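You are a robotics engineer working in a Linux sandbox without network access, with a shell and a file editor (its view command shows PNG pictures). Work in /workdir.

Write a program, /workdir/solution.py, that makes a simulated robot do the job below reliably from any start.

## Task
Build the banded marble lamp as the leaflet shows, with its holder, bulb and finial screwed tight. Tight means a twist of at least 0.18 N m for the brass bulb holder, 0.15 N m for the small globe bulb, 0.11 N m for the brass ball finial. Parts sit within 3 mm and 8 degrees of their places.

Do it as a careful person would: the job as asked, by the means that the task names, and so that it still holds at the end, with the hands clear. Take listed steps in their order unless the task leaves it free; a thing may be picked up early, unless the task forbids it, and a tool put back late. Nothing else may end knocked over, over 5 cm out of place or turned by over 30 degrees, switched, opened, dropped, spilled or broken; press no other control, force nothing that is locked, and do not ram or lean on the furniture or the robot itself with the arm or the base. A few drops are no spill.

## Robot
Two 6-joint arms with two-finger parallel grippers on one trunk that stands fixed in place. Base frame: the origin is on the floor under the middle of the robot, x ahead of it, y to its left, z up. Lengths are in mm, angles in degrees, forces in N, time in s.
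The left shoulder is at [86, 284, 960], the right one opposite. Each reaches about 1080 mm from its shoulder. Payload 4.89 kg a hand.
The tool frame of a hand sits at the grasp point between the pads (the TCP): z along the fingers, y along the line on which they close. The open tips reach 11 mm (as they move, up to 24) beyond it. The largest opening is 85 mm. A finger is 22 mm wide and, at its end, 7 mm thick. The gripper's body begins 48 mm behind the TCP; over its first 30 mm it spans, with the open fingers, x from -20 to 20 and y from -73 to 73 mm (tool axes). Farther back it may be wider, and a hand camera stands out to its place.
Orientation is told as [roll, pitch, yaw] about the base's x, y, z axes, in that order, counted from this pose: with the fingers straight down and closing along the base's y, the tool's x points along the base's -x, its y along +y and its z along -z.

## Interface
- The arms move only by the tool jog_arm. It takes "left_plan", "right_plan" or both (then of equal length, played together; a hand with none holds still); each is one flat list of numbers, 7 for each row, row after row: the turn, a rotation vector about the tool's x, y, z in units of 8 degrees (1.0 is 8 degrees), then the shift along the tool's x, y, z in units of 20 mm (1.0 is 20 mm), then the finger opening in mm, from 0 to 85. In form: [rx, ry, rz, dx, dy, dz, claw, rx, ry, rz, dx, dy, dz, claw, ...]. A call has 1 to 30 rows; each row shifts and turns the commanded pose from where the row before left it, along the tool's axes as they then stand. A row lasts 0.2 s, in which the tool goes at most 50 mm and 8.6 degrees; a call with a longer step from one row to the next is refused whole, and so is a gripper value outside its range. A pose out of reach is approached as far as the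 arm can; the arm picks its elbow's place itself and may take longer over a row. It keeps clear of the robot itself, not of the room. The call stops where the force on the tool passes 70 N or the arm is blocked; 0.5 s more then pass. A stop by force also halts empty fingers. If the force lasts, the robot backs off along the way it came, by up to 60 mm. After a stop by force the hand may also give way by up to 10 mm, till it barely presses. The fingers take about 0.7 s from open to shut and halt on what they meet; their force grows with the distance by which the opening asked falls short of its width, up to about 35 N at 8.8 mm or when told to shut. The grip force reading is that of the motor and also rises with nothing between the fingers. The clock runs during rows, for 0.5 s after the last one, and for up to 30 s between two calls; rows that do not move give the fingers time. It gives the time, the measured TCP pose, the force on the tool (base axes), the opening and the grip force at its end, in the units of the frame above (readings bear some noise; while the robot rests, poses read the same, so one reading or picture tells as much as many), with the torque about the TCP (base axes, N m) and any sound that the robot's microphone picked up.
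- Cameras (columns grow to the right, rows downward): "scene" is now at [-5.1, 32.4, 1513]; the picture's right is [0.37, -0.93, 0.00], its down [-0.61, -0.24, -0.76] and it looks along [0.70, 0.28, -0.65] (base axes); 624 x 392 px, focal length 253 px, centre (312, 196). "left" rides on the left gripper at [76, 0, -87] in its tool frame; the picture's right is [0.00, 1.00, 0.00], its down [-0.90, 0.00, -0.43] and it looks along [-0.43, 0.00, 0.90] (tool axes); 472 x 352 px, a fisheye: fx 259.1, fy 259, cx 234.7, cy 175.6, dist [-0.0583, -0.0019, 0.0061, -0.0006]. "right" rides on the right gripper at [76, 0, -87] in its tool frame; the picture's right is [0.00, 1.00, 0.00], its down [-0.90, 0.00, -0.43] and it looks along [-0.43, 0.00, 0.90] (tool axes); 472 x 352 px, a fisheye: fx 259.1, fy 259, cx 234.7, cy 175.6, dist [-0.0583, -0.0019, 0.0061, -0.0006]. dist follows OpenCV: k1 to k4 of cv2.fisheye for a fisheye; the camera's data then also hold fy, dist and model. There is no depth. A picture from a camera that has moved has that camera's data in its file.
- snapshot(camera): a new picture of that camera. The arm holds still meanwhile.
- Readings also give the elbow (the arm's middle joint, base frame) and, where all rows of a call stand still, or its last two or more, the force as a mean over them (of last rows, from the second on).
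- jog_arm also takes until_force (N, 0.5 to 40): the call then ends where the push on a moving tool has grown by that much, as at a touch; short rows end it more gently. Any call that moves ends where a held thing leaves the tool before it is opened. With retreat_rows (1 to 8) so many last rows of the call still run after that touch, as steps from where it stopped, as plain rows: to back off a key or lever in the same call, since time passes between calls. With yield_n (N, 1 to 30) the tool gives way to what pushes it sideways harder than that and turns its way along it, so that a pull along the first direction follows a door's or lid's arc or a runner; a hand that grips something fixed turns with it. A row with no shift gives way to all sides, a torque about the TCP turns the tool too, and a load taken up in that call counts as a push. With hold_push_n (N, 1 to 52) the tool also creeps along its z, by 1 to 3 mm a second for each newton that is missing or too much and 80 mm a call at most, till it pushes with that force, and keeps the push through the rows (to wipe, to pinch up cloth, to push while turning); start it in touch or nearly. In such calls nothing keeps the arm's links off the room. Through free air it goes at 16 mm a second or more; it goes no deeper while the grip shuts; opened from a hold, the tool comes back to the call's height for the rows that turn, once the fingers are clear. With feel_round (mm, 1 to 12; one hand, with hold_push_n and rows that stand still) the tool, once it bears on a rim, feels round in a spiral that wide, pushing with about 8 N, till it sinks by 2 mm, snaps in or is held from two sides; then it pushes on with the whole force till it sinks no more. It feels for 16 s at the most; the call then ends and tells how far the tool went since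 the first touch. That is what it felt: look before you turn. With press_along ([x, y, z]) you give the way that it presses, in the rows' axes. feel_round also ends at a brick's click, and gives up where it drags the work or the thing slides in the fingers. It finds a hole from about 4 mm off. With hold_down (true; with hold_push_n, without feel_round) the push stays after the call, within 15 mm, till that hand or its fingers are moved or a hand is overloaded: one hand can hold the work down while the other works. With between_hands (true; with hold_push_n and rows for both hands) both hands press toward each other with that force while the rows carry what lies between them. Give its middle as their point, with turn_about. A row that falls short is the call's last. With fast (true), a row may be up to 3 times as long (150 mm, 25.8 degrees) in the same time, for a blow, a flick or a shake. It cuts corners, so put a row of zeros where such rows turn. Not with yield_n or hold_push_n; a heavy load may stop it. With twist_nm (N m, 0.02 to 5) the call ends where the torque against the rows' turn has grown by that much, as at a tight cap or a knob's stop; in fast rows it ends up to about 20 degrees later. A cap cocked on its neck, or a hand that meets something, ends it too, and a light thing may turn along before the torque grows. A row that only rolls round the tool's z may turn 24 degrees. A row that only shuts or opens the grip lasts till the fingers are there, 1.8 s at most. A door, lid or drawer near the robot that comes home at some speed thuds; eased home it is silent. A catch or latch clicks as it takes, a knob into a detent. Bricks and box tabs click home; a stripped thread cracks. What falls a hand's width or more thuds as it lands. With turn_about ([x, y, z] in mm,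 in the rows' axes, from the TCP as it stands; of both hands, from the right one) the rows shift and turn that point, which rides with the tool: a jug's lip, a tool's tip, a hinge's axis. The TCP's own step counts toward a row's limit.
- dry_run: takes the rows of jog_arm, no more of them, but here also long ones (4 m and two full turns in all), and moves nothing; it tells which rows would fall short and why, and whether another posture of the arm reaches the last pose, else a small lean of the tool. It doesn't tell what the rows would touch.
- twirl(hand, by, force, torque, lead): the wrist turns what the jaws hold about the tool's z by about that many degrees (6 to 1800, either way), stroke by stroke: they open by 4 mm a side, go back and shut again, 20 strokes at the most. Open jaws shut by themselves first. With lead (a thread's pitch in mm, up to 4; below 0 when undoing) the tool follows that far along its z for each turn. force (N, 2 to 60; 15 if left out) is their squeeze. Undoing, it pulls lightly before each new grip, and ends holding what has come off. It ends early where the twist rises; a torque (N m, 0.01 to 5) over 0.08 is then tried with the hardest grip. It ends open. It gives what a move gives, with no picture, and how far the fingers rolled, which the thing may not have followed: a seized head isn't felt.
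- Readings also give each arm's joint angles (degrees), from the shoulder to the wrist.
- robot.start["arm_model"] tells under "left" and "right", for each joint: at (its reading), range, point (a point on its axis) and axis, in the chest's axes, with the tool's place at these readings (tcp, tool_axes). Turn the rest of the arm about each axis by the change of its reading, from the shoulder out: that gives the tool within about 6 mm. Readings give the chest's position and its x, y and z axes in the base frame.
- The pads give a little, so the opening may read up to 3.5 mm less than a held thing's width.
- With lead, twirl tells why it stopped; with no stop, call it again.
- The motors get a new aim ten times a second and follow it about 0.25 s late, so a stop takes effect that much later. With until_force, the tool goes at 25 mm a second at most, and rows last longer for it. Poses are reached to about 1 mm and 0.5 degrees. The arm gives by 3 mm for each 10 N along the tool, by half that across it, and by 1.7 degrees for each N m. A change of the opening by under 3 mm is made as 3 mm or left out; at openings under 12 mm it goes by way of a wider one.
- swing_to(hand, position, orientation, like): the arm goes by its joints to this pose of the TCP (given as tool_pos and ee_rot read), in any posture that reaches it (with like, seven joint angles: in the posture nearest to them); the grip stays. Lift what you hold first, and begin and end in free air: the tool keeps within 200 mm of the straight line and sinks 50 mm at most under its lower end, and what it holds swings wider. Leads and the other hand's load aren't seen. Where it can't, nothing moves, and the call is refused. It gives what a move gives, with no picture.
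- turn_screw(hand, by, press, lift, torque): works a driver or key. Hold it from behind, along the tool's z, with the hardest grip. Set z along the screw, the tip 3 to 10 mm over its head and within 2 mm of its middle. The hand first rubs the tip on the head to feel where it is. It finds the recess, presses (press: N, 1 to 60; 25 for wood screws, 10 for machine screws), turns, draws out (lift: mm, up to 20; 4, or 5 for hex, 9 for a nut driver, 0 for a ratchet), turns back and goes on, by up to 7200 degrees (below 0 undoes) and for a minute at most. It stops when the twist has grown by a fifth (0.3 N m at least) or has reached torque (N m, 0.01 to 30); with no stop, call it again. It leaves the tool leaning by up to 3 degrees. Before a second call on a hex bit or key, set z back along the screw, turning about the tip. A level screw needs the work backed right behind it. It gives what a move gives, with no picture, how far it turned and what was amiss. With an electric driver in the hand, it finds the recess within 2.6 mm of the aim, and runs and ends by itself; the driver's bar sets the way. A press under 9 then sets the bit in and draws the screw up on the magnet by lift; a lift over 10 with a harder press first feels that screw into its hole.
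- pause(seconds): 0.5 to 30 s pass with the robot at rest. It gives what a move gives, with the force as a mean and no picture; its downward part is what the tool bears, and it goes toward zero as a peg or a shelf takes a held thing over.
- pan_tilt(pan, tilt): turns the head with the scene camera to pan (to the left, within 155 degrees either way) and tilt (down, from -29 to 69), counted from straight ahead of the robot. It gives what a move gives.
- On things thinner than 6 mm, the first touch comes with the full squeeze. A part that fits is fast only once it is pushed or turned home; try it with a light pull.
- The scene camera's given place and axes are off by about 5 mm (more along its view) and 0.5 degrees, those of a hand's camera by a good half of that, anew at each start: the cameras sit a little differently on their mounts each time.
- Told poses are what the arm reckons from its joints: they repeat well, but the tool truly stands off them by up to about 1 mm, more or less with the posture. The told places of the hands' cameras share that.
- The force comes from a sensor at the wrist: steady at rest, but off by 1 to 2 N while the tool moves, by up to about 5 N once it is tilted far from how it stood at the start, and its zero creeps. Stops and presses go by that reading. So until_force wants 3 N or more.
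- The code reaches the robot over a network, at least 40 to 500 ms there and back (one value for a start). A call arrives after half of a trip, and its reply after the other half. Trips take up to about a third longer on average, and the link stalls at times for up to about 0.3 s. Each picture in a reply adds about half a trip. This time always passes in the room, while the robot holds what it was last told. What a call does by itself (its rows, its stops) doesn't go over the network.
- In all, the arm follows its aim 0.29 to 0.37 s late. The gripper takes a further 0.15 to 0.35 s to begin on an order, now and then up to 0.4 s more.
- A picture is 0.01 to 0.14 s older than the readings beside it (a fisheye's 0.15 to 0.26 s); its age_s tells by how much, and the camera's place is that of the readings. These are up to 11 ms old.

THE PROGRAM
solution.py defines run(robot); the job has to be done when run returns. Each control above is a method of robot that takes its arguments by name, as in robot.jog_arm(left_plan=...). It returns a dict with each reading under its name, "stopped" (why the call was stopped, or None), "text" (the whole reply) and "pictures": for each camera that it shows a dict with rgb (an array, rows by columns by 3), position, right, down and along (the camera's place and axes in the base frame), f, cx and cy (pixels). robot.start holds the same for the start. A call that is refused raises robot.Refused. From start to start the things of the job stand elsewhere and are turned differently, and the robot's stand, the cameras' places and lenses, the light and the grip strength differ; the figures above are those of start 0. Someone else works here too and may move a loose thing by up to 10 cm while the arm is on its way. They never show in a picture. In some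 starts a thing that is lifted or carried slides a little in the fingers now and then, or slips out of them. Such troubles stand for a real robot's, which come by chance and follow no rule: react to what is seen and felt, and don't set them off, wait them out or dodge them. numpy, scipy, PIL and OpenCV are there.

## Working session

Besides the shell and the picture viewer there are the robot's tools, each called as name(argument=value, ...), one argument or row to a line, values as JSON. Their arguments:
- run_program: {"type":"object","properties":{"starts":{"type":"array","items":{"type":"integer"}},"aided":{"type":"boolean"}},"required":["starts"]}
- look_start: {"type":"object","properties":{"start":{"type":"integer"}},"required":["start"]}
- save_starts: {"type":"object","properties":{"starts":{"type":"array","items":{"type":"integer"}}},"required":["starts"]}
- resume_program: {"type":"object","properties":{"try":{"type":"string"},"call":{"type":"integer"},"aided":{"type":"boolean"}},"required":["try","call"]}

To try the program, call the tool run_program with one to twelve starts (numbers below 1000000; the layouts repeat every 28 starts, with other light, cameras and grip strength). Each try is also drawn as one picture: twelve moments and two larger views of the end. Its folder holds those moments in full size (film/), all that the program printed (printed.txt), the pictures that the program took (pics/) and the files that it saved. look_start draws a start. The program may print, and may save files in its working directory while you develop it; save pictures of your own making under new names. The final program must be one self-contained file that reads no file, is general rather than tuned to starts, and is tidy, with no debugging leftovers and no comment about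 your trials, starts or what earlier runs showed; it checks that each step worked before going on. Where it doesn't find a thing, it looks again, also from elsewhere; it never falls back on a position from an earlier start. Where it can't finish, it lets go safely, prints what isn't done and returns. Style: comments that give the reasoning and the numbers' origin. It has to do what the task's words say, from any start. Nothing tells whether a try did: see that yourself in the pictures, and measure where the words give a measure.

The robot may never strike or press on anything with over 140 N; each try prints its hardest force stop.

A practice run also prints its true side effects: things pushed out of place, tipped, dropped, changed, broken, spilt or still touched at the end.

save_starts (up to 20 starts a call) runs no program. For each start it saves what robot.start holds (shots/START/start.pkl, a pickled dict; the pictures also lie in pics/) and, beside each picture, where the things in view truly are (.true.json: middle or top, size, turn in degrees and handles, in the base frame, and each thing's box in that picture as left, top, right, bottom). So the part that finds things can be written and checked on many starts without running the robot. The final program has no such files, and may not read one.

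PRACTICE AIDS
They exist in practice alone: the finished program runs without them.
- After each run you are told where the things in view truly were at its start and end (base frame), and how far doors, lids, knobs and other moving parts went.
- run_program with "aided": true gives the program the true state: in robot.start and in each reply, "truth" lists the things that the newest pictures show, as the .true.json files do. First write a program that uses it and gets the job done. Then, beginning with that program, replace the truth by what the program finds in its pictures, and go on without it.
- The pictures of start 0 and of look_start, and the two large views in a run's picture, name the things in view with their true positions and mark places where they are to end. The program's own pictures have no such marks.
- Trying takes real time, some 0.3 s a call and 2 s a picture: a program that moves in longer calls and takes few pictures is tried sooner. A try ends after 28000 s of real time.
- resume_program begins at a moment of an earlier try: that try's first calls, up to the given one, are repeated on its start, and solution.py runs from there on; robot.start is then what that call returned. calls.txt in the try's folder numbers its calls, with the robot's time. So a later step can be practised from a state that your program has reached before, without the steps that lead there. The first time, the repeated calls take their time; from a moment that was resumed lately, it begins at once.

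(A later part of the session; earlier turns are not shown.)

```bash
cd /workdir; wc -c src/*; cat src/10_geom.py src/20_parts.py
```

```text
 10653 src/10_geom.py
  4136 src/20_parts.py
 15927 src/30_cam.py
 15918 src/40_find.py
 11318 src/50_reach.py
  4882 src/60_arm.py
 19485 src/70_plan.py
 14131 src/80_shop.py
 21002 src/90_job.py
117452 total
import collections
import functools
import itertools

import cv2
import numpy as np
from scipy.spatial import ConvexHull
from scipy.spatial.distance import cdist
from scipy.spatial.transform import Rotation

cv2.setNumThreads(1)

# ======================================================================================
# Geometry. Lengths are in mm, angles in degrees, poses are 4 x 4 matrices.
# ======================================================================================

X, Y, UP = np.eye(3)
TABLE = 740.0  # height of the bench top above the floor


def unit(v):
    v = np.asarray(v, float)
    return v / (np.sqrt((v * v).sum(-1, keepdims=True)) + 1e-12)


def cross(a, b):
    """Cross product along the last axis, without np.cross's overhead."""
    return a[..., [1, 2, 0]] * b[..., [2, 0, 1]] - a[..., [2, 0, 1]] * b[..., [1, 2, 0]]


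def turn(axis, degrees):
    return cv2.Rodrigues(np.radians(degrees) * np.asarray(axis, float))[0]


def turn_vector(R):
    return Rotation.from_matrix(R).as_rotvec(degrees=True)


def angle(a, b):
    return np.degrees(np.arccos(np.clip(unit(a) @ unit(b), -1, 1)))


def askew(A, B):
    """The angle between two poses."""
    return np.degrees(np.arccos(np.clip(((A[:3, :3] * B[:3, :3]).sum() - 1) / 2, -1, 1)))


def heading(degrees):
    return np.array([np.cos(np.radians(degrees)), np.sin(np.radians(degrees)), 0.0])


def bearing(v):
    return np.degrees(np.arctan2(v[1], v[0]))


def pose(p=(0, 0, 0), R=np.eye(3)):
    T = np.eye(4)
    T[:3, :3], T[:3, 3] = R, p
    return T


def inverse(T):
    return pose(-T[:3, :3].T @ T[:3, 3], T[:3, :3].T)


def place(T, points):
    return np.asarray(points, float) @ T[:3, :3].T + T[:3, 3]


def shifted(T, by):
    return pose(T[:3, 3] + by, T[:3, :3])


def turned(T, R, about):
    """T turned by R (base axes) about a point."""
    return pose(about + R @ (T[:3, 3] - about), R @ T[:3, :3])


def align(a, b):
    """The least rotation that takes direction a to direction b."""
    axis = cross(unit(a), unit(b))
    return turn(unit(axis) if axis @ axis > 1e-12 else X, angle(a, b))


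def line(a, b, spacing, ends=False):
    """Evenly spaced points on a segment, with or without its ends."""
    a, b = np.asarray(a, float), np.asarray(b, float)
    n = max(1, int(round(np.linalg.norm(b - a) / spacing)))
    t = np.linspace(0, 1, n + 1) if ends else (np.arange(n) + 0.5) / n
    return a + t[:, None] * (b - a)


def circle(n):
    a = (np.arange(n) + 0.5) * 2 * np.pi / n
    return np.column_stack([np.cos(a), np.sin(a), np.zeros(n)])


class Solid:
    """A convex body, kept as the planes that bound it."""

    def __init__(self, corners):
        self.corners = np.asarray(corners, float)
        self.planes = np.unique(ConvexHull(self.corners).equations.round(4), axis=0)
        self.middle = (self.corners.min(0) + self.corners.max(0)) / 2
        self.radius = np.linalg.norm(self.corners - self.middle, axis=1).max()

    def distance(self, points):
        """Signed distance; a little too small beyond edges, which errs on the safe side."""
        return (self.planes[:, :3] @ points.T + self.planes[:, 3:]).max(0)

    def hides(self, points, eye, grow):
        """Which of the sight lines from the points to the eye pass through the body."""
        at_point = self.planes[:, :3] @ points.T + (self.planes[:, 3:] - grow)
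        at_eye = self.planes[:, :3] @ eye + (self.planes[:, 3] - grow)
        t = at_point / (at_point - at_eye[:, None] + 1e-9)
        facing = at_eye > 0
        # A line is inside after crossing the last plane turned from the eye, till it crosses one facing it.
        enter = np.where(at_point[~facing] > 0, t[~facing], 0).max(0, initial=0)
        leave = np.where(at_point[facing] > 0, -1, t[facing]).min(0, initial=1)
        return enter < leave


class Shape:
    """A thing as a union of convex solids, with the contours that a camera sees of it."""

    def __init__(self, spacing):
        self.spacing = spacing  # between contour samples
        self.solids, self.skin = [], []
        self.creases, self.tubes, self.balls = [], [], []

    def solid(self, corners, skin):
        self.solids.append(Solid(corners))
        self.skin.append(skin)
        return self

    def crease(self, a, b, normal, other_normal):
        tangent = unit(np.subtract(b, a))
        self.creases += [np.r_[p, tangent, normal, other_normal] for p in line(a, b, self.spacing)]

    def ring(self, radius, z, face, at=(0, 0), rim=True):
        """A circle on a face that looks up (face = 1) or down (-1); a rim is seen from the side too."""
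        for d in circle(max(10, int(2 * np.pi * radius / self.spacing))):
            self.creases.append(np.r_[np.r_[at, z] + radius * d, cross(UP, d), face * UP, d if rim else face * UP - 0.01 * d])
        return self

    def block(self, low, high, z0, z1, at=(0, 0), hole=0.0):
        """A box or a tapered block: low and high are its (x, y) sizes at z0 and z1."""
        signs = np.array([[1, 1], [-1, 1], [-1, -1], [1, -1]]) / 2
        lower = np.column_stack([signs * low + at, np.full(4, z0)])
        upper = np.column_stack([signs * high + at, np.full(4, z1)])
        sides = [unit(cross(lower[(i + 1) % 4] - lower[i], upper[i] - lower[i])) for i in range(4)]
        skin = []
        for i in range(4):
            j = (i + 1) % 4
            for a, b, n, m in ((lower[i], lower[j], -UP, sides[i]), (upper[i], upper[j], UP, sides[i]),
                               (lower[i], upper[i], sides[i], sides[i - 1])):
                self.crease(a, b, n, m)
                skin.append(line(a, b, max(8.0, self.spacing), ends=True))
            for z, face in ((z0, -UP), (z1, UP)) if hole else ():
                self.crease(np.r_[signs[i] * hole, z], np.r_[signs[j] * hole, z], face, face - 0.01 * sides[i])
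        return self.solid(np.vstack([lower, upper]), np.vstack(skin))

    def cylinder(self, radius, z0, z1, at=(0, 0), ends=(-1, 1), top_radius=None, wall=None):
        radii = (radius, radius if top_radius is None else top_radius)
        a, b = np.r_[at, z0], np.r_[at, z1]
        for face in ends:
            self.ring(radii[face > 0], z1 if face > 0 else z0, face, at)
        self.tubes += [np.r_[p, UP, np.interp(p[2], (z0, z1), radii), side] for p in line(a, b, self.spacing) for side in (-1, 1)]
        rim = circle(max(8, int(radius * 0.6)))
        skin = [line(a + radii[0] * d, b + radii[1] * d, 12.0, ends=True) for d in rim]
        if wall is None:
            return self.solid(np.vstack([a + radii[0] * circle(16), b + radii[1] * circle(16)]), np.vstack(skin))
        for pair in zip(circle(16), np.roll(circle(16), 1, 0)):
            self.solid([end + r * d for end in (a, b) for r in (radius - wall, radius) for d in pair], np.vstack(skin))
        return self

    def wire(self, points, radius):
        for a, b in zip(np.array(points[:-1], float), np.array(points[1:], float)):
            self.tubes += [np.r_[p, unit(b - a), radius, side] for p in line(a, b, self.spacing) for side in (-1, 1)]
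            section = radius * circle(6) @ align(UP, (b - a) * np.sign(b[2] - a[2] + 1e-9)).T
            self.solid(np.vstack([a + section, b + section]), line(a, b, 6.0, ends=True))
        return self

    def ball(self, radius, z):
        self.balls += [np.r_[0, 0, z, radius, d[:2]] for d in circle(int(2 * np.pi * radius / self.spacing))]
        levels = np.radians([-85, -60, -30, 0, 30, 60, 85])
        corners = np.vstack([radius * np.cos(e) * circle(12) + (z + radius * np.sin(e)) * UP for e in levels])
        return self.solid(corners, corners[::2])

    def done(self, airy):
        """airy: it is all wire and wall, so that the bench shows through it."""
        self.skin = np.unique(np.vstack(self.skin).round(2), axis=0)
        self.creases = np.array(self.creases).reshape(-1, 12)
        self.tubes = np.array(self.tubes).reshape(-1, 8)
        self.balls = np.array(self.balls).reshape(-1, 6)
        self.corners = np.vstack([s.corners for s in self.solids])
        self.middle = (self.corners.min(0) + self.corners.max(0)) / 2
        self.radius = np.linalg.norm(self.corners - self.middle, axis=1).max()
        # Points a few millimetres under the surface: no bench can show where they are.
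        half = np.ptp(self.corners, axis=0) / 2
        core = self.middle + (self.skin - self.middle) * np.maximum(1 - 5 / half, 0.3)
        core = self.skin if airy else core[self.distance(core) < -1]
        self.airy = airy
        self.core = core[np.random.default_rng(0).permutation(len(core))[:30]]
        return self

    def distance(self, points):
        return np.min([s.distance(points) for s in self.solids], axis=0)

    def contours(self, eye):
        """Samples of the contour seen from a point, with tangents that have the thing on their right."""
        c = self.creases
        sight = eye - c[:, :3]
        first, second = (sight * c[:, 6:9]).sum(1), (sight * c[:, 9:]).sum(1)
        # A face at under 6 degrees of grazing shows no edge of its own.
        facing = np.maximum(first, second) > 0.1 * np.linalg.norm(sight, axis=1)
        nearer = np.where((first > second)[:, None], c[:, 6:9], c[:, 9:])
        outward = c[:, 6:9] + c[:, 9:]
        found = [(c[:, :3], c[:, 3:6], outward - (outward * nearer).sum(1, keepdims=True) * nearer, facing)]
        if len(self.tubes):
            t = self.tubes
            sight = eye - t[:, :3]
            across = sight - (sight * t[:, 3:6]).sum(1, keepdims=True) * t[:, 3:6]
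            away = np.linalg.norm(across, axis=1, keepdims=True) + 1e-6
            s = np.minimum(t[:, 6:7] / away, 1)
            outward = (s * across + np.sqrt(1 - s * s) * t[:, 7:] * cross(t[:, 3:6], across)) / away
            found.append((t[:, :3] + t[:, 6:7] * outward, t[:, 3:6], outward, away[:, 0] > t[:, 6] + 0.15 * np.linalg.norm(sight, axis=1)))
        if len(self.balls):
            b = self.balls
            away = np.linalg.norm(eye - b[:, :3], axis=1, keepdims=True)
            sight = (eye - b[:, :3]) / away
            first = unit(cross(sight, np.array([0.01, 0.02, 1.0])))
            outward = b[:, 4:5] * first + b[:, 5:6] * cross(sight, first)
            s = np.minimum(b[:, 3:4] / away, 1)
            points = b[:, :3] + b[:, 3:4] * (s * sight + np.sqrt(1 - s * s) * outward)
            found.append((points, cross(sight, outward), outward, np.ones(len(b), bool)))
        points, tangents, outward, keep = map(np.concatenate, zip(*found))
        sense = np.where((cross(eye - points, tangents) * outward).sum(1) > 0, 1, -1)
        return points[keep], (tangents * sense[:, None])[keep]


# ======================================================================================
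# The kit. Sizes are measured on the parts; each frame has z up as the part is fitted
# and its origin in the middle of its underside.
# ======================================================================================

HOLE = 13.0  # the square hole in the blocks, bands and saddle
SLAB, SHOULDER, ROD_TOP = 26.0, 148.5, 163.0  # the foot: top of its slab, square rod, threaded tip
SLEEVE_X, SADDLE_PLATE, SLEEVE_TOP = 35.0, 6.0, 24.0
HARP_WIRE = [(35, 0), (35, 18), (42, 48), (42, 74), (35, 96), (21, 107), (8, 110)]
HARP_HUB, HARP_TOP = (103.0, 115.0), 130.0
SHADE_RADIUS, SHADE_HEIGHT, WASHER = 75.0, 108.0, (99.0, 102.0)
BOARD, PEG_SEAT = 8.0, 18.0
RIB = 0.8  # the holder's ribs stand out of its body by this
GLOBE, KNOB = 49.5, 26.5  # centres of the bulb's globe and the finial's ball
CUP_X, SOCKET_X, STAND_SEAT = -60.0, 45.0, 12.0  # on the stand


def make_shapes():
    saddle = Shape(3).block((82, 32), (82, 32), 0, SADDLE_PLATE, hole=HOLE)
    harp = Shape(3).cylinder(11, *HARP_HUB).cylinder(3, HARP_HUB[1], HARP_TOP, ends=(1,))
    stand = Shape(5).block((190, 60), (190, 60), 0, STAND_SEAT).cylinder(13.5, STAND_SEAT, 30, (CUP_X, 0), ends=(1,))
    for side in (-1, 1):
        saddle.cylinder(6, SADDLE_PLATE, SLEEVE_TOP, (side * SLEEVE_X, 0), ends=(1,))
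        harp.wire([(side * x, 0, z) for x, z in HARP_WIRE], 2.0)
        stand.cylinder(7, STAND_SEAT, 30, (SOCKET_X + side * SLEEVE_X, 0), ends=(1,))
    shade = Shape(6).cylinder(SHADE_RADIUS, 0, SHADE_HEIGHT, wall=1.5).cylinder(13, *WASHER, ends=(1,))
    for k in range(3):
        shade.wire([r * heading(120 * k) + 100.5 * UP for r in (14, 72)], 1.5)
    # The leaflet is an A3 card that leans back by 25 degrees on a prop; its face looks along -x.
    leaflet, face = Shape(12), np.array([(125, -210, 269), (0, -210, 0), (0, 210, 0), (125, 210, 269)], float)
    for a, b in zip(face, face[1:]):
        leaflet.crease(a, b, unit([-269, 0, 125]), unit([-269, 0, 125]))
    leaflet.solid(np.vstack([face, face[1:3] + 200 * X]), np.vstack([line(face[i - 1], face[i], 15) for i in range(4)]))
    foot = Shape(4).block((110, 110), (110, 110), 0, SLAB).block((12, 12), (12, 12), SLAB, SHOULDER)
    bulb = Shape(2.5).cylinder(3.5, 0, 3.5, ends=(-1,), top_radius=6.5).cylinder(6.7, 3.5, 18, ends=(-1,))
    bulb.cylinder(7.5, 18, 26, ends=(), top_radius=10.5)
    shapes = {
        'foot': foot.cylinder(5, SHOULDER, ROD_TOP, ends=(1,)),
        'short block': Shape(3).block((56, 56), (40, 40), 0, 32, hole=HOLE),
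        'band': Shape(3).block((42.2, 42.2), (42.2, 42.2), 0, 6, hole=HOLE),
        'thin block': Shape(3).block((40, 40), (40, 40), 0, 12, hole=HOLE),
        'tall block': Shape(3).block((40, 40), (52, 52), 0, 44, hole=HOLE),
        'saddle': saddle,
        'holder': Shape(2.5).cylinder(14.2, 0, 40),
        'bulb': bulb.cylinder(10.5, 26, 35, ends=(), top_radius=18).ball(22.4, GLOBE),
        'finial': Shape(2).cylinder(10, 0, 12).ball(13.3, KNOB),
        'harp': harp,
        'shade': shade,
        'leaflet': leaflet,
        'peg board': Shape(8).block((330, 60), (330, 60), 0, BOARD),
        'stand': stand.ring(7.3, 30, 1, (CUP_X, 0), rim=False),
    }
    return {name: shape.done(name in ('harp', 'shade')) for name, shape in shapes.items()}


SHAPES = make_shapes()


class Thing:
    def __init__(self, kind, T, level=True):
        self.kind, self.shape, self.T = kind, SHAPES[kind], T
        self.level = level  # it lies flat on a known height, so only x, y and yaw are open
        self.score, self.inspected, self.doubted = 0.0, False, False
        self.fallen = False  # it may lie any way up
        self.ready = False  # it lies where one grip will take it to its place on the lamp

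    @property
    def T(self):
        return self._T

    @T.setter
    def T(self, T):
        self._T, self.middle = T, place(T, self.shape.middle)

    @property
    def clearance(self):
        """The height of its lowest corner over the bench."""
        return (self.shape.corners @ self.T[2, :3]).min() + self.T[2, 3] - TABLE
```

```bash
cd /workdir; cat src/30_cam.py
```

```text
# ======================================================================================
# The gripper's shape, for sight lines and for clearance. It is a parallel linkage, so
# the fingertips advance as it shuts.
# ======================================================================================

PAD_HALF, PAD_LENGTH = 11.0, 37.5
CAMERA = pose((76.3, 0, -86.6), turn(Y, -25.48) @ turn(UP, 90))  # as told, in the tool frame


def fingertip(opening):
    """How far the tips reach beyond the TCP (measured by touching the bench)."""
    return float(np.interp(opening, [0, 12, 30, 43, 56, 70, 85], [24.4, 24.5, 23.8, 22.6, 20.1, 16.5, 11.3]))


def slab(half_x, outline):
    """Corners of a (y, z) outline drawn out along the tool's x."""
    return np.array([(x, y, z) for x in (-half_x, half_x) for y, z in outline], float)


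def bar(a, b, radius):
    """Outline of a link between two pivots."""
    return [np.add(end, radius * d[:2]) for end in (a, b) for d in circle(6)]


def finger_parts(opening):
    """Corners of each finger's pad, its back, its knuckle and its two links."""
    w, tip = opening / 2, fingertip(opening)
    root = tip - PAD_LENGTH
    inner, outer = (w + 7.7, tip - 44.5), (w + 25.7, tip - 51)
    crank = np.interp(opening, [0, 43, 85], [55, 61, 62]), np.interp(opening, [0, 43, 85], [-63, -74, -87])
    parts = [slab(PAD_HALF, [(w, tip), (w + 7, tip), (w + 7, root), (w, root)]),
             slab(7.5, [(w + 7, tip - 6), (w + 11.5, tip - 8), (w + 14, root - 4), (w + 7, root - 4)]),
             slab(7.5, bar(inner, outer, 7.5)),
             slab(19.5, bar(inner, (13.2, -77), 6.5)),
             slab(13.5, bar(outer, crank, 7.5))]
    return parts + [corners * [1, -1, 1] for corners in parts]


PALM = slab(20.0, [(-20, -48), (20, -48), (42, -78), (42, -102), (-42, -102), (-42, -78)])


@functools.cache
def gripper(opening):
    return [Solid(corners) for corners in finger_parts(opening) + [PALM]]


# ======================================================================================
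# Pictures from the hand cameras
# ======================================================================================

EDGE_SLOPE = 7.0  # grey levels per pixel that make half an edge; grain gives about 2


class Mount:
    """How a camera truly sits against its told pose, and its true focal length against the told one."""

    def __init__(self):
        self.error = np.zeros(7)  # shift, turn vector (camera axes) and zoom in per cent
        self.T = np.eye(4)

    def correct(self, step):
        self.error = self.error + step
        self.T = pose(self.error[:3], turn(self.error[3:6], 1))


class View:
    """One picture, with the tool's pose and opening when it was taken."""

    def __init__(self, picture, side, tool, opening, mount):
        self.side, self.tool, self.opening = side, tool, opening
        self.mount = mount  # shared by all views of this camera, and refined in place
        self.focal = np.array([picture['f'], picture['fy']])
        self.centre = np.array([picture['cx'], picture['cy']])
        self.dist = np.asarray(picture['dist'])
        self.rgb = picture['rgb']
        self.size = np.array(self.rgb.shape[1::-1])
        # Brightness and two colour differences. Colour counts more, because it marks the
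        # parts' outlines on the green bench while shadows and highlights change brightness.
        mix = np.array([[0.3, 0.4, 0.3], [2.0, -2.0, 0.0], [0.0, 0.9, -0.9]], np.float32)
        self.image = cv2.GaussianBlur(self.rgb.astype(np.float32) @ mix.T, (0, 0), 0.7)
        self.hand = gripper(round(opening))

    @property
    def T(self):
        return self.tool @ CAMERA @ self.mount.T

    def project(self, points, T=None):
        """Pixels of base-frame points, by OpenCV's fisheye model."""
        T = self.T if T is None else T
        p = (points - T[:3, 3]) @ T[:3, :3]
        off = np.sqrt(p[..., 0] ** 2 + p[..., 1] ** 2) + 1e-9
        theta = np.minimum(np.arctan2(off, p[..., 2]), 1.5)
        k, t2 = self.dist, theta * theta
        scale = theta * (1 + t2 * (k[0] + t2 * (k[1] + t2 * (k[2] + t2 * k[3])))) / off
        return p[..., :2] * scale[..., None] * self.focal * (1 + self.mount.error[6] / 100) + self.centre

    def within(self, pixels, border=3):
        """Inside the frame and inside the lens's image circle (265 px)."""
        radius = np.sqrt(((pixels - self.centre) ** 2).sum(-1))
        return (pixels > border).all(-1) & (pixels < self.size - 1 - border).all(-1) & (radius < 262 - border)

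    def sample(self, image, pixels):
        flat = pixels.reshape(len(pixels), -1, 2).astype(np.float32)
        values = cv2.remap(image, flat, None, cv2.INTER_LINEAR, borderMode=cv2.BORDER_REPLICATE)
        return values.reshape(pixels.shape[:-1] + image.shape[2:])

    def open(self):
        """Mask of the pixels that show the room, not the gripper or the lens's dark corners."""
        hand = np.zeros(self.rgb.shape[:2], np.uint8)
        for solid in self.hand:
            cv2.fillConvexPoly(hand, cv2.convexHull(self.project(place(self.tool, solid.corners)).astype(np.int32)), 1)
        pixels = np.stack(np.meshgrid(*map(np.arange, self.size)), -1)
        return ((cv2.dilate(hand, np.ones((13, 13))) == 0) & self.within(pixels)).astype(np.uint8)

    def green(self):
        """1 where a pixel shows the bench, lit or shaded, and 0 elsewhere."""
        rgb = cv2.GaussianBlur(self.rgb.astype(np.float32), (0, 0), 0.8)
        tint = (rgb[..., 1] - rgb[..., 0]) / (rgb[..., 1] + rgb[..., 0] + 20)
        # Each picture has its own colour cast, so the bench in it sets the scale.
        bench = np.median(np.r_[tint[(tint > 0.05) & (rgb[..., 1] > 60)], 0.09])
        return np.clip((tint / np.float32(bench) - 0.35) / 0.3, 0, 1)

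    def behind_hand(self, points, grow):
        hidden = np.zeros(len(points), bool)
        near = np.flatnonzero(self.sample(self.open, self.project(points)) == 0) if len(points) else ()
        if len(near):
            to_tool = inverse(self.tool)
            points, eye = place(to_tool, points[near]), place(to_tool, self.T[:3, 3])
            hidden[near] = np.any([solid.hides(points, eye, grow) for solid in self.hand], axis=0)
        return hidden

    def behind(self, points, things):
        eye, hidden = self.T[:3, 3], np.zeros(len(points), bool)
        rays = unit(points - eye)
        for thing in things:
            to_it = thing.middle - eye
            near = np.flatnonzero(rays @ to_it > np.sqrt(max(to_it @ to_it - thing.shape.radius ** 2, 0)))
            if len(near):
                local = inverse(thing.T)
                for solid in thing.shape.solids:
                    hidden[near] |= solid.hides(place(local, points[near]), place(local, eye), 1.0)
        return hidden

    def contour(self, thing, others=()):
        """The thing's visible contour: base-frame points and their tangents."""
        eye = place(inverse(thing.T), self.T[:3, 3])
        points, tangents = thing.shape.contours(eye)
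        keep = self.within(self.project(place(thing.T, points)))
        points, tangents = points[keep], tangents[keep]
        keep = np.ones(len(points), bool)
        if len(thing.shape.solids) > 1:
            for solid in thing.shape.solids:
                keep &= ~solid.hides(points, eye, -0.4)
        points, tangents = place(thing.T, points[keep]), tangents[keep] @ thing.T[:3, :3].T
        keep = ~self.behind_hand(points, 0.8) & ~self.behind(points, [t for t in others if t is not thing])
        return points[keep], tangents[keep]

    def edges(self, points, tangents, reach, half=EDGE_SLOPE):
        """Look across the contour for the nearest strong edge, up to reach pixels away.

        Returns the pixels found, the contour's outward normals there and each edge's strength (0 to 1).
        """
        pixels = self.project(points)
        along = unit(self.project(points + 0.5 * tangents) - pixels)
        normals = along[:, ::-1] * [1, -1]
        steps = np.arange(-np.ceil(reach) - 1.5, np.ceil(reach) + 1.6, 0.5)
        grid = (pixels[:, None, None] + steps[:, None, None] * normals[:, None, None]
                + np.array([-1.2, 0, 1.2])[:, None] * along[:, None, None])
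        profile = self.sample(self.image, grid).mean(2)
        slope = np.sqrt(((profile[:, 2:] - profile[:, :-2]) ** 2).sum(-1))
        left, middle, right, steps = slope[:, :-2], slope[:, 1:-1], slope[:, 2:], steps[2:-2]
        strength = middle ** 2 / (middle ** 2 + half ** 2)
        merit = strength * ((middle >= left) & (middle >= right)) * np.exp(-(steps / reach) ** 2)
        if reach > 2:
            # No part is green: an edge with bench just outside it outranks highlights, shadows and the far side.
            green = self.sample(self.green, grid[:, :, 1])
            inside, outside = np.pad(green, ((0, 0), (1, 0)), 'edge')[:, :-5], np.pad(green, ((0, 0), (0, 1)), 'edge')[:, 5:]
            merit *= (1 - 0.7 * inside) * (1 + 1.5 * outside * (1 - inside))
        best = np.arange(len(points)), merit.argmax(1)
        bend = np.minimum(left[best] - 2 * middle[best] + right[best], -1e-6)
        offset = steps[best[1]] + 0.25 * np.clip((left[best] - right[best]) / bend, -1, 1)
        return pixels + offset[:, None] * normals, normals, strength[best] * (merit[best] > 0)


# ======================================================================================
# Fitting shapes to pictures
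# ======================================================================================

# How far a pose may be off, as spreads of its shift and its turn about the base axes.
RESTING = (20, 20, 0.02, 0.02, 0.02, 20)  # on a known level: only x, y and yaw are open
FREE = (20, 20, 10, 15, 15, 20)


def edge_equations(view, points, targets, normals):
    """Distances (px) from projected points to their edges, and their gradients in the base frame."""
    T = view.T
    pixels = view.project(points[:, None] + np.vstack([np.zeros(3), 0.1 * np.eye(3)]), T)
    slopes = ((pixels[:, 1:] - pixels[:, :1]) * normals[:, None]).sum(-1) / 0.1
    return ((targets - pixels[:, 0]) * normals).sum(-1), slopes


def twist_rows(points, slopes, about):
    return np.hstack([slopes, np.radians(cross(points - about, slopes))])


def fit(group, views, others=(), spread=RESTING, reaches=(5, 3, 2, 1.2), frame=None):
    """Move things as one body till their contours lie on the pictures' edges (robust Gauss-Newton).

    The spread holds along the axes and about the origin of frame; by default these are the
    base axes and the first thing's middle.
    """
    frame = pose(group[0].middle) if frame is None else frame
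    axes = np.kron(np.eye(2), frame[:3, :3])
    prior, moved = axes @ np.diag(1 / np.square(spread, dtype=float)) @ axes.T, np.zeros(6)
    for reach in reaches:
        found = []
        for view, thing in itertools.product(views, group):
            points, tangents = view.contour(thing, others)
            if len(points):
                found.append((view, thing, place(inverse(thing.T), points), *view.edges(points, tangents, reach)))
        for _ in range(2):
            H, g, about = prior.copy(), -prior @ moved, frame[:3, 3] + moved[:3]
            for view, thing, local, targets, normals, strength in found:
                points = place(thing.T, local)
                miss, slopes = edge_equations(view, points, targets, normals)
                rows = twist_rows(points, slopes, about)
                weight = strength / (1 + (2 * miss / reach) ** 2) ** 2
                H += (rows.T * weight) @ rows
                g += rows.T @ (weight * miss)
            step = np.linalg.solve(H, g)
            moved += step
            for thing in group:
                thing.T = shifted(turned(thing.T, turn(step[3:], 1), about), step[:3])
    return support(group, views, others)


def support(group, views, others=()):
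    """The share of the visible contour that lies on an edge, or None if too little of it is in view."""
    marks = [np.zeros(0)]
    for view, thing in itertools.product(views, group):
        points, tangents = view.contour(thing, others)
        if len(points):
            # The shapes are good to 0.8 mm, which close up is more than the pixel that the edges are good to.
            slack = np.clip(0.8 * view.focal[0] / np.linalg.norm(points - view.T[:3, 3], axis=1), 1, 2)
            targets, _, strength = view.edges(points, tangents, min(2, 1.5 * slack.mean()))
            marks.append(strength * np.exp(-0.5 * ((targets - view.project(points)) ** 2).sum(-1) / slack ** 2))
    marks = np.concatenate(marks)
    return marks.mean() if len(marks) >= 12 else None


def pad_outline():
    """The front edges of the wide-open pads in the tool frame, where a true camera shows them."""
    near, far, inner, outer, tip = 10.0, -9.0, 42.1, 49.9, 9.5
    ends = [((near, inner + 1.5, tip), (near, outer - 0.5, tip)),
            ((near - 2, inner, tip), (far + 2, inner, tip)),
            ((far, inner, tip - 2), (far, inner, tip - 28)),
            ((near, outer, tip - 2), (near, outer, tip - 8))]
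    samples = np.array([np.r_[p, unit(np.subtract(b, a))] for a, b in ends for p in line(a, b, 1.5)])
    samples = np.vstack([samples, samples * [1, -1, 1, 1, -1, 1]])
    return samples[:, :3], samples[:, 3:]


MOUNT_SPREAD = (3, 3, 3, 0.3, 0.3, 0.3, 0.4)


def calibrate(things, views, reaches=(5, 3, 2, 1.5)):
    """Fit the things and both cameras' mounts together.

    The things fix the mounts at bench distance; the pads, whose place is known, fix them close up.
    """
    mounts = list({id(view.mount): view.mount for view in views}.values())
    first = 6 * len(things)
    spread = np.concatenate([RESTING if thing.level else FREE for thing in things] + [MOUNT_SPREAD] * len(mounts))
    pads = pad_outline()
    for reach in reaches:
        found = []
        for view in views:
            for i, thing in enumerate(things):
                if np.linalg.norm(view.T[:3, 3] - thing.middle) < 520:
                    points, tangents = view.contour(thing, things)
                    if len(points):
                        found.append((view, i, place(inverse(thing.T), points), reach, *view.edges(points, tangents, reach)))
            if view.opening > 84:
                points, tangents = place(view.tool, pads[0]), pads[1] @ view.tool[:3, :3].T
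                found.append((view, None, points, 2.5 * reach, *view.edges(points, tangents, 2.5 * reach, 60)))
        for _ in range(2):
            H = np.diag(1 / spread ** 2)
            g = -H @ np.concatenate([np.zeros(first)] + [mount.error for mount in mounts])
            for view, i, points, scale, targets, normals, strength in found:
                T = view.T
                points = points if i is None else place(things[i].T, points)
                miss, slopes = edge_equations(view, points, targets, normals)
                rows = np.column_stack([-twist_rows(place(inverse(T), points), slopes @ T[:3, :3], 0),
                                        ((targets - view.centre) * normals).sum(-1) / 100])
                index = first + 7 * mounts.index(view.mount) + np.arange(7)
                if i is not None:
                    rows, index = np.hstack([twist_rows(points, slopes, things[i].middle), rows]), np.r_[6 * i + np.arange(6), index]
                weight = strength / (1 + (2 * miss / scale) ** 2) ** 2
                H[np.ix_(index, index)] += (rows.T * weight) @ rows
                g[index] += rows.T @ (weight * miss)
            step = np.linalg.solve(H, g)
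            for thing, change in zip(things, step[:first].reshape(-1, 6)):
                thing.T = shifted(turned(thing.T, turn(change[3:], 1), thing.middle), change[:3])
            for mount, change in zip(mounts, step[first:].reshape(-1, 7)):
                mount.correct(change)
```

```bash
cd /workdir; cat src/40_find.py
```

```text
# ======================================================================================
# Finding things: all views are laid over each other on level planes above the bench.
# An edge adds up only on the plane at its true height.
# ======================================================================================

CELL, LEVEL = 2.5, 4.0  # grid pitch across and between the planes
GRID_LOW, GRID_SIZE = np.array([500.0, -520.0]), (288, 592)  # what the two arms can reach of the bench


def cell_of(points):
    return np.round((np.asarray(points)[..., :2] - GRID_LOW) / CELL).astype(int)


def cell_on_grid(point):
    return tuple(np.clip(cell_of(point), 0, np.subtract(GRID_SIZE, 1)))


def footprint(thing):
    return cv2.convexHull(cell_of(place(thing.T, thing.shape.corners))[:, ::-1].astype(np.int32))


def disc(radius):
    return cv2.getStructuringElement(cv2.MORPH_ELLIPSE, (2 * int(radius / CELL) + 1,) * 2)


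class Ground:
    def __init__(self, views):
        self.views, self.levels = views, {}
        seen, green = np.zeros((2,) + GRID_SIZE, np.float32)
        for view, (pixels, weight) in zip(views, self.laid(6.0)):
            seen += weight
            green += weight * view.sample(view.green, pixels)
        # A cell is bare if a third of its views show green: the others may be looking past a thing.
        self.bare = (green > 0.17 * seen + 0.05).astype(np.uint8)
        self.bench = np.zeros(GRID_SIZE, np.uint8)
        count, labels, stats, _ = cv2.connectedComponentsWithStats(cv2.erode(self.bare, disc(5)))
        if count > 1:
            largest = (labels == 1 + stats[1:, cv2.CC_STAT_AREA].argmax()).astype(np.uint8)
            cv2.fillConvexPoly(self.bench, cv2.convexHull(cv2.findNonZero(largest)), 1)

    def laid(self, height):
        """For each view: the pixel of every cell on this plane, and how much that view counts there."""
        axes = [low + CELL * (4 * np.arange(n // 4) + 1.5) for low, n in zip(GRID_LOW, GRID_SIZE)]
        points = np.stack(np.meshgrid(*axes, [TABLE + height], indexing='ij'), -1)[:, :, 0]
        for view in self.views:
            nearness = np.minimum(400 / np.linalg.norm(points - view.T[:3, 3], axis=-1), 1) ** 3
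            pixels, nearness = (cv2.resize(a.astype(np.float32), GRID_SIZE[::-1]) for a in (view.project(points), nearness))
            yield pixels, nearness * cv2.remap(view.open, pixels, None, cv2.INTER_NEAREST)

    def edges(self, level):
        """Mean edge on a plane: its size is the strength, its phase twice the normal's angle."""
        if level not in self.levels:
            total, seen = np.zeros(GRID_SIZE + (2,), np.float32), np.full(GRID_SIZE, 0.3, np.float32)
            channels = np.ones((1, 3), np.float32)
            for view, (pixels, weight) in zip(self.views, self.laid(level * LEVEL)):
                image = view.sample(view.image, pixels)
                gx, gy = (cv2.Sobel(image, -1, *order, scale=1 / 8) for order in ((0, 1), (1, 0)))
                xx, yy, xy = (cv2.transform(a * b, channels) for a, b in ((gx, gx), (gy, gy), (gx, gy)))
                share = weight / (xx + yy + EDGE_SLOPE ** 2)
                total[..., 0] += share * (xx - yy)
                total[..., 1] += share * 2 * xy
                seen += weight
            self.levels[level] = (total / seen[..., None]).view(np.complex64).ravel()
        return self.levels[level]

    def covered(self, but=()):
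        """Cells of the bench that are not bare, leaving out the footprints of some things."""
        cells = cv2.dilate(1 - self.bare, disc(8)) & self.bench
        for thing in but:
            cv2.fillConvexPoly(cells, footprint(thing), 0)
        return cells

    def patches(self, things):
        """The middles of places that the things do not explain: something lies there, or no view reaches them."""
        cells = cv2.morphologyEx(self.covered(things), cv2.MORPH_OPEN, disc(13))
        return [np.r_[GRID_LOW + CELL * middle[::-1], TABLE] for middle in cv2.connectedComponentsWithStats(cells)[3][1:]]

    def match(self, shape, T, cells):
        """How well the shape's outline from above lies on edges, with its middle over each cell."""
        points, tangents = shape.contours(place(inverse(T), 5000 * UP))
        points, tangents = place(T, points), tangents @ T[:3, :3].T
        # Steep lines belong to no plane, and the planes are only kept for low things and rims.
        keep = (abs(tangents[:, 2]) < 0.7) & ((points[:, 2] < TABLE + 62) | (abs(tangents[:, 2]) < 0.05))
        keep = np.flatnonzero(keep)[::max(1, keep.sum() // 40)]
        offsets = np.round(points[keep, :2] / CELL).astype(int) @ [GRID_SIZE[1], 1]
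        phases = -np.exp(-2j * np.arctan2(tangents[keep, 1], tangents[keep, 0])).astype(np.complex64)
        # Each direction counts alike, so that a long board is also placed by its short ends.
        weights = 1 / (np.maximum(np.outer(phases, phases.conj()).real, 0) ** 2).sum(1)
        phases *= weights / weights.sum()
        levels = np.round((points[keep, 2] - TABLE) / LEVEL).astype(int)
        total = np.zeros(len(cells), np.complex64)
        for offset, phase, level in zip(offsets, phases, levels):
            total += self.edges(level).take(cells + offset, mode='clip') * phase
        score, inside = total.real.copy(), place(T, shape.core)
        inside = inside[inside[:, 2] < TABLE + 50][:8 if shape.radius < 60 else None]
        if len(inside) and not shape.airy:
            offsets = np.round(inside[:, :2] / CELL).astype(int) @ [GRID_SIZE[1], 1]
            score -= 0.7 * self.bare.take(cells + offsets[:, None], mode='clip').mean(0)
        return score

    def guesses(self, kind, rests, mask, count, apart=40, beside=()):
        """The best poses for a kind of thing: its middle on the mask, so many degrees apart, and not inside those beside it."""
        shape, cells, found = SHAPES[kind], np.flatnonzero(mask), []
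        for rest in rests if len(cells) else ():
            # Yaw steps move the outline's far ends by about two cells.
            reach = np.linalg.norm(place(rest.T, shape.corners)[:, :2], axis=1).max()
            for yaw in np.arange(0, rest.period, np.degrees(2.2 * CELL / reach)):
                T = turned(rest.T, turn(UP, yaw), np.zeros(3))
                score = self.match(shape, T, cells)
                for _ in range(min(count, 4)):
                    best = score.argmax()
                    at = np.divmod(cells[best], GRID_SIZE[1])
                    found.append((score[best], shifted(T, np.r_[GRID_LOW + CELL * np.array(at), 0]), rest))
                    score[(abs(cells // GRID_SIZE[1] - at[0]) < 7) & (abs(cells % GRID_SIZE[1] - at[1]) < 7)] = -1
        kept = []
        for score, T, rest in sorted(found, key=lambda f: -f[0])[:1500]:
            guess = Thing(kind, T, rest.level)
            if (all(np.linalg.norm(guess.middle - other.middle) > 12 or askew(T, other.T) > apart for other in kept)
                    and all(overlap(guess, thing) < 7 for thing in beside)):
                guess.score = score
                kept.append(guess)
                if len(kept) == count:
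                    break
        return kept


class Rest:
    """A way of lying: which way in the thing is up, on what height, and after what yaw it repeats."""

    def __init__(self, kind, up, period, height=0.0, level=True):
        shape, R = SHAPES[kind], align(up, UP)
        lowest = (shape.corners @ R.T)[:, 2].min()
        self.T = pose(np.r_[-(R @ shape.middle)[:2], TABLE + height - lowest], R)
        self.period, self.level = period, level  # level: it lies flat on a known height


def tipped(degrees, toward=X):
    return turn(cross(UP, toward), degrees) @ UP


ROUND_PARTS = ('holder', 'bulb', 'finial', 'shade')
# How far a part's axis is from plumb when it lies on its side; tapers make this differ from 90 degrees.
ON_ITS_SIDE = {'holder': 90, 'finial': 83, 'bulb': 78, 'short block': 104, 'tall block': 82, 'saddle': 90, 'harp': 85, 'shade': 90}

# How things are expected to lie. The saddle and the bulb may lean on something flat.
USUAL_RESTS = {
    'leaflet': [Rest('leaflet', UP, 360)],
    'peg board': [Rest('peg board', UP, 180)],
    'stand': [Rest('stand', UP, 360)],
    'foot': [Rest('foot', UP, 90)],
    'shade': [Rest('shade', UP, 1)],
    'short block': [Rest('short block', UP, 90)],
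    'tall block': [Rest('tall block', UP, 90)],
    'thin block': [Rest('thin block', UP, 90)],
    'band': [Rest('band', UP, 90, height) for height in (PEG_SEAT, 0)],
    'saddle': [Rest('saddle', UP, 180), Rest('saddle', UP, 180, 11, level=False)]
    + [Rest('saddle', tipped(a, toward), 360, level=False) for toward in (X, Y) for a in (12, 23, 34)],
    'holder': [Rest('holder', X, 180, RIB)],
    'bulb': [Rest('bulb', tipped(a), 360, level=a == 78) for a in (78, 95, 114)],
    'finial': [Rest('finial', tipped(83), 360)],
}


@functools.cache
def any_rests(kind, height):
    """Every way up that a fall may leave, in steps that a fit bridges; what looks alike is left out."""
    most = {'foot': 30, 'band': 90, 'thin block': 90, 'holder': 90}.get(kind, 180)
    towards = {'saddle': (0, 30, 60, 90, 120, 150), 'harp': (90,)}.get(kind, (0,) if kind in ROUND_PARTS else (0, 45))
    ups = [UP, -UP][:1 + (most == 180)] + [tipped(a, heading(toward)) for a in range(15, min(most + 1, 180), 15) for toward in towards]
    return [Rest(kind, up, 360, height, level=False) for up in ups]


def best_views(thing, views, count=5):
    """The views that show most of the thing, and show it largest."""
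    core, worth = place(thing.T, thing.shape.core), {}
    for view in views:
        share = (view.within(view.project(core)) & ~view.behind_hand(core, 2)).mean()
        if share > 0.25:
            worth[view] = share / np.linalg.norm(view.T[:3, 3] - thing.middle)
    return sorted(worth, key=worth.get, reverse=True)[:count]


def looks(thing, views, others=()):
    """Over the thing's visible area: the share of bench green, and how yellow it is."""
    green, yellow = [], []
    for view in views:
        points = place(thing.T, thing.shape.core)
        points = points[view.within(view.project(points))]
        points = points[~view.behind_hand(points, 2) & ~view.behind(points, [t for t in others if t is not thing])]
        if len(points):
            pixels = view.project(points)
            red, _, blue = view.sample(view.rgb, pixels).astype(float).T
            green += list(view.sample(view.green, pixels))
            yellow += list((red - blue) / (red + blue + 20))
    return (np.mean(green), np.mean(yellow)) if green else (0.0, 0.0)


MARBLE = ('short block', 'tall block', 'thin block', 'bulb')
LEAST_YELLOW = {'band': 0.12, 'holder': 0.15, 'finial': 0.15, 'saddle': 0.05}  # flat brass may glare white
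LARGE = ('leaflet', 'peg board', 'stand', 'foot', 'shade')
KIT = LARGE + ('harp', 'short block', 'tall block', 'thin block', 'thin block', 'band', 'band', 'band', 'saddle', 'holder', 'bulb', 'finial')
FLAT_TOPS = {'foot': SLAB, 'stand': STAND_SEAT, 'peg board': BOARD}
TRUSTED = 0.42  # right poses score 0.5 to 0.85; wrong ones that nothing else rules out stay under 0.4


def merit(thing, views, others):
    """Edge support, less what speaks against it: a corner inside the bench, bench showing through, or the wrong colour."""
    share = support([thing], views, others)
    if share is None:
        return None
    share -= 0.08 * max(-thing.clearance - 2, 0)
    if thing.shape.airy:
        return share
    green, yellow = looks(thing, views, others)
    off_colour = yellow - 0.08 if thing.kind in MARBLE else LEAST_YELLOW.get(thing.kind, -1) - yellow
    return share - 1.5 * max(green - 0.04, 0) - 3 * max(off_colour, 0)


def settle(thing, views, others):
    """Fit a loose thing to the views and score it."""
    views = best_views(thing, views)
    if thing.kind == 'shade':
        turn_spokes(thing, views[:2], others)
    fit([thing], views, others, RESTING if thing.level else FREE)
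    thing.score = merit(thing, views, others)
    return thing.score


def turn_spokes(shade, views, others):
    trials = [Thing('shade', shade.T @ pose(R=turn(UP, yaw))) for yaw in range(0, 120, 5)]
    others = [thing for thing in others if thing is not shade]
    shade.T = max(trials, key=lambda trial: support([trial], views, others) or 0).T


def overlap(a, b):
    """How deep two things reach into each other."""
    if np.linalg.norm(a.middle - b.middle) > a.shape.radius + b.shape.radius:
        return -np.inf
    return max(-q.shape.distance(place(inverse(q.T) @ p.T, np.vstack([p.shape.skin, p.shape.core]))).min()
               for p, q in ((a, b), (b, a)))


def of_kind(things, kind):
    return [thing for thing in things if thing.kind == kind]


def missing(things):
    kinds = list(KIT)
    for thing in things:
        if thing.kind in kinds:
            kinds.remove(thing.kind)
    return kinds


def accept(guesses, views, things):
    """Add to things the guesses that the views bear out, the surest first."""
    guesses = [guess for guess in guesses if settle(guess, views, things) is not None]
    for guess in sorted(guesses, key=lambda g: -g.score - 0.05 * g.level):
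        if guess.kind in missing(things) and all(overlap(guess, thing) < 3.5 for thing in things):
            # Scored again, since what was accepted meanwhile may hide a part of it.
            if (settle(guess, views, things) or 0) > TRUSTED:
                things.append(guess)


def usual_guesses(ground, things, kinds):
    guesses = []
    for kind in dict.fromkeys(kinds):
        # Bands and the saddle may lie on something flat, and the saddle may cover a thin block.
        shared = {'band': ('peg board',), 'saddle': ('peg board', 'stand', 'thin block'), 'thin block': ('saddle',)}
        mask = ground.covered([thing for thing in things if thing.kind not in shared.get(kind, ())])
        if kind in ('leaflet', 'shade'):  # their middles may show bench, or lie beyond it
            mask = cv2.dilate(mask, disc(70))
            mask[::2] = mask[:, ::2] = 0
        guesses += ground.guesses(kind, USUAL_RESTS.get(kind, ()), mask, 3 if kind in LARGE else 2 + 2 * kinds.count(kind))
    return guesses


def fallen_guesses(ground, things, kind, near, within):
    """Poses any way up round a place: on the bench or leaning on something, and on top of what is flat."""
    shape = SHAPES[kind]
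    mask = cv2.circle(np.zeros(GRID_SIZE, np.uint8), cell_of(near)[::-1].tolist(), int((within + shape.radius) / CELL), 1, -1)
    if not shape.airy:
        mask &= ground.covered()
    if shape.radius > 60:
        mask[::2] = mask[:, ::2] = 0
    guesses = ground.guesses(kind, any_rests(kind, 0), mask, 24, 20, things)
    for under in things if kind not in LARGE else ():
        if under.kind in FLAT_TOPS:
            on_it = mask & cv2.fillConvexPoly(np.zeros_like(mask), footprint(under), 1)
            guesses += ground.guesses(kind, any_rests(kind, FLAT_TOPS[under.kind]), on_it, 8, 20, things)
    return guesses


def take_stock(ground, things, fallen=()):
    """Look for whatever of the kit is not among things, lying as usual. What has fallen is not expected to."""
    def wanted():
        return [kind for kind in missing(things) if kind not in fallen]

    for kind in LARGE:
        if kind in wanted():
            accept(usual_guesses(ground, things, [kind]), ground.views, things)
    for stand in of_kind(things, 'stand') if 'harp' in missing(things) else ():
        harp = Thing('harp', stand.T @ pose((SOCKET_X, 0, STAND_SEAT)), level=False)
        if (settle(harp, ground.views, things) or 0) > TRUSTED:
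            things.append(harp)
    # Each round leaves less bench unexplained, and so fewer false leads for the next.
    for _ in range(3):
        accept(usual_guesses(ground, things, [kind for kind in wanted() if kind not in LARGE]), ground.views, things)
```

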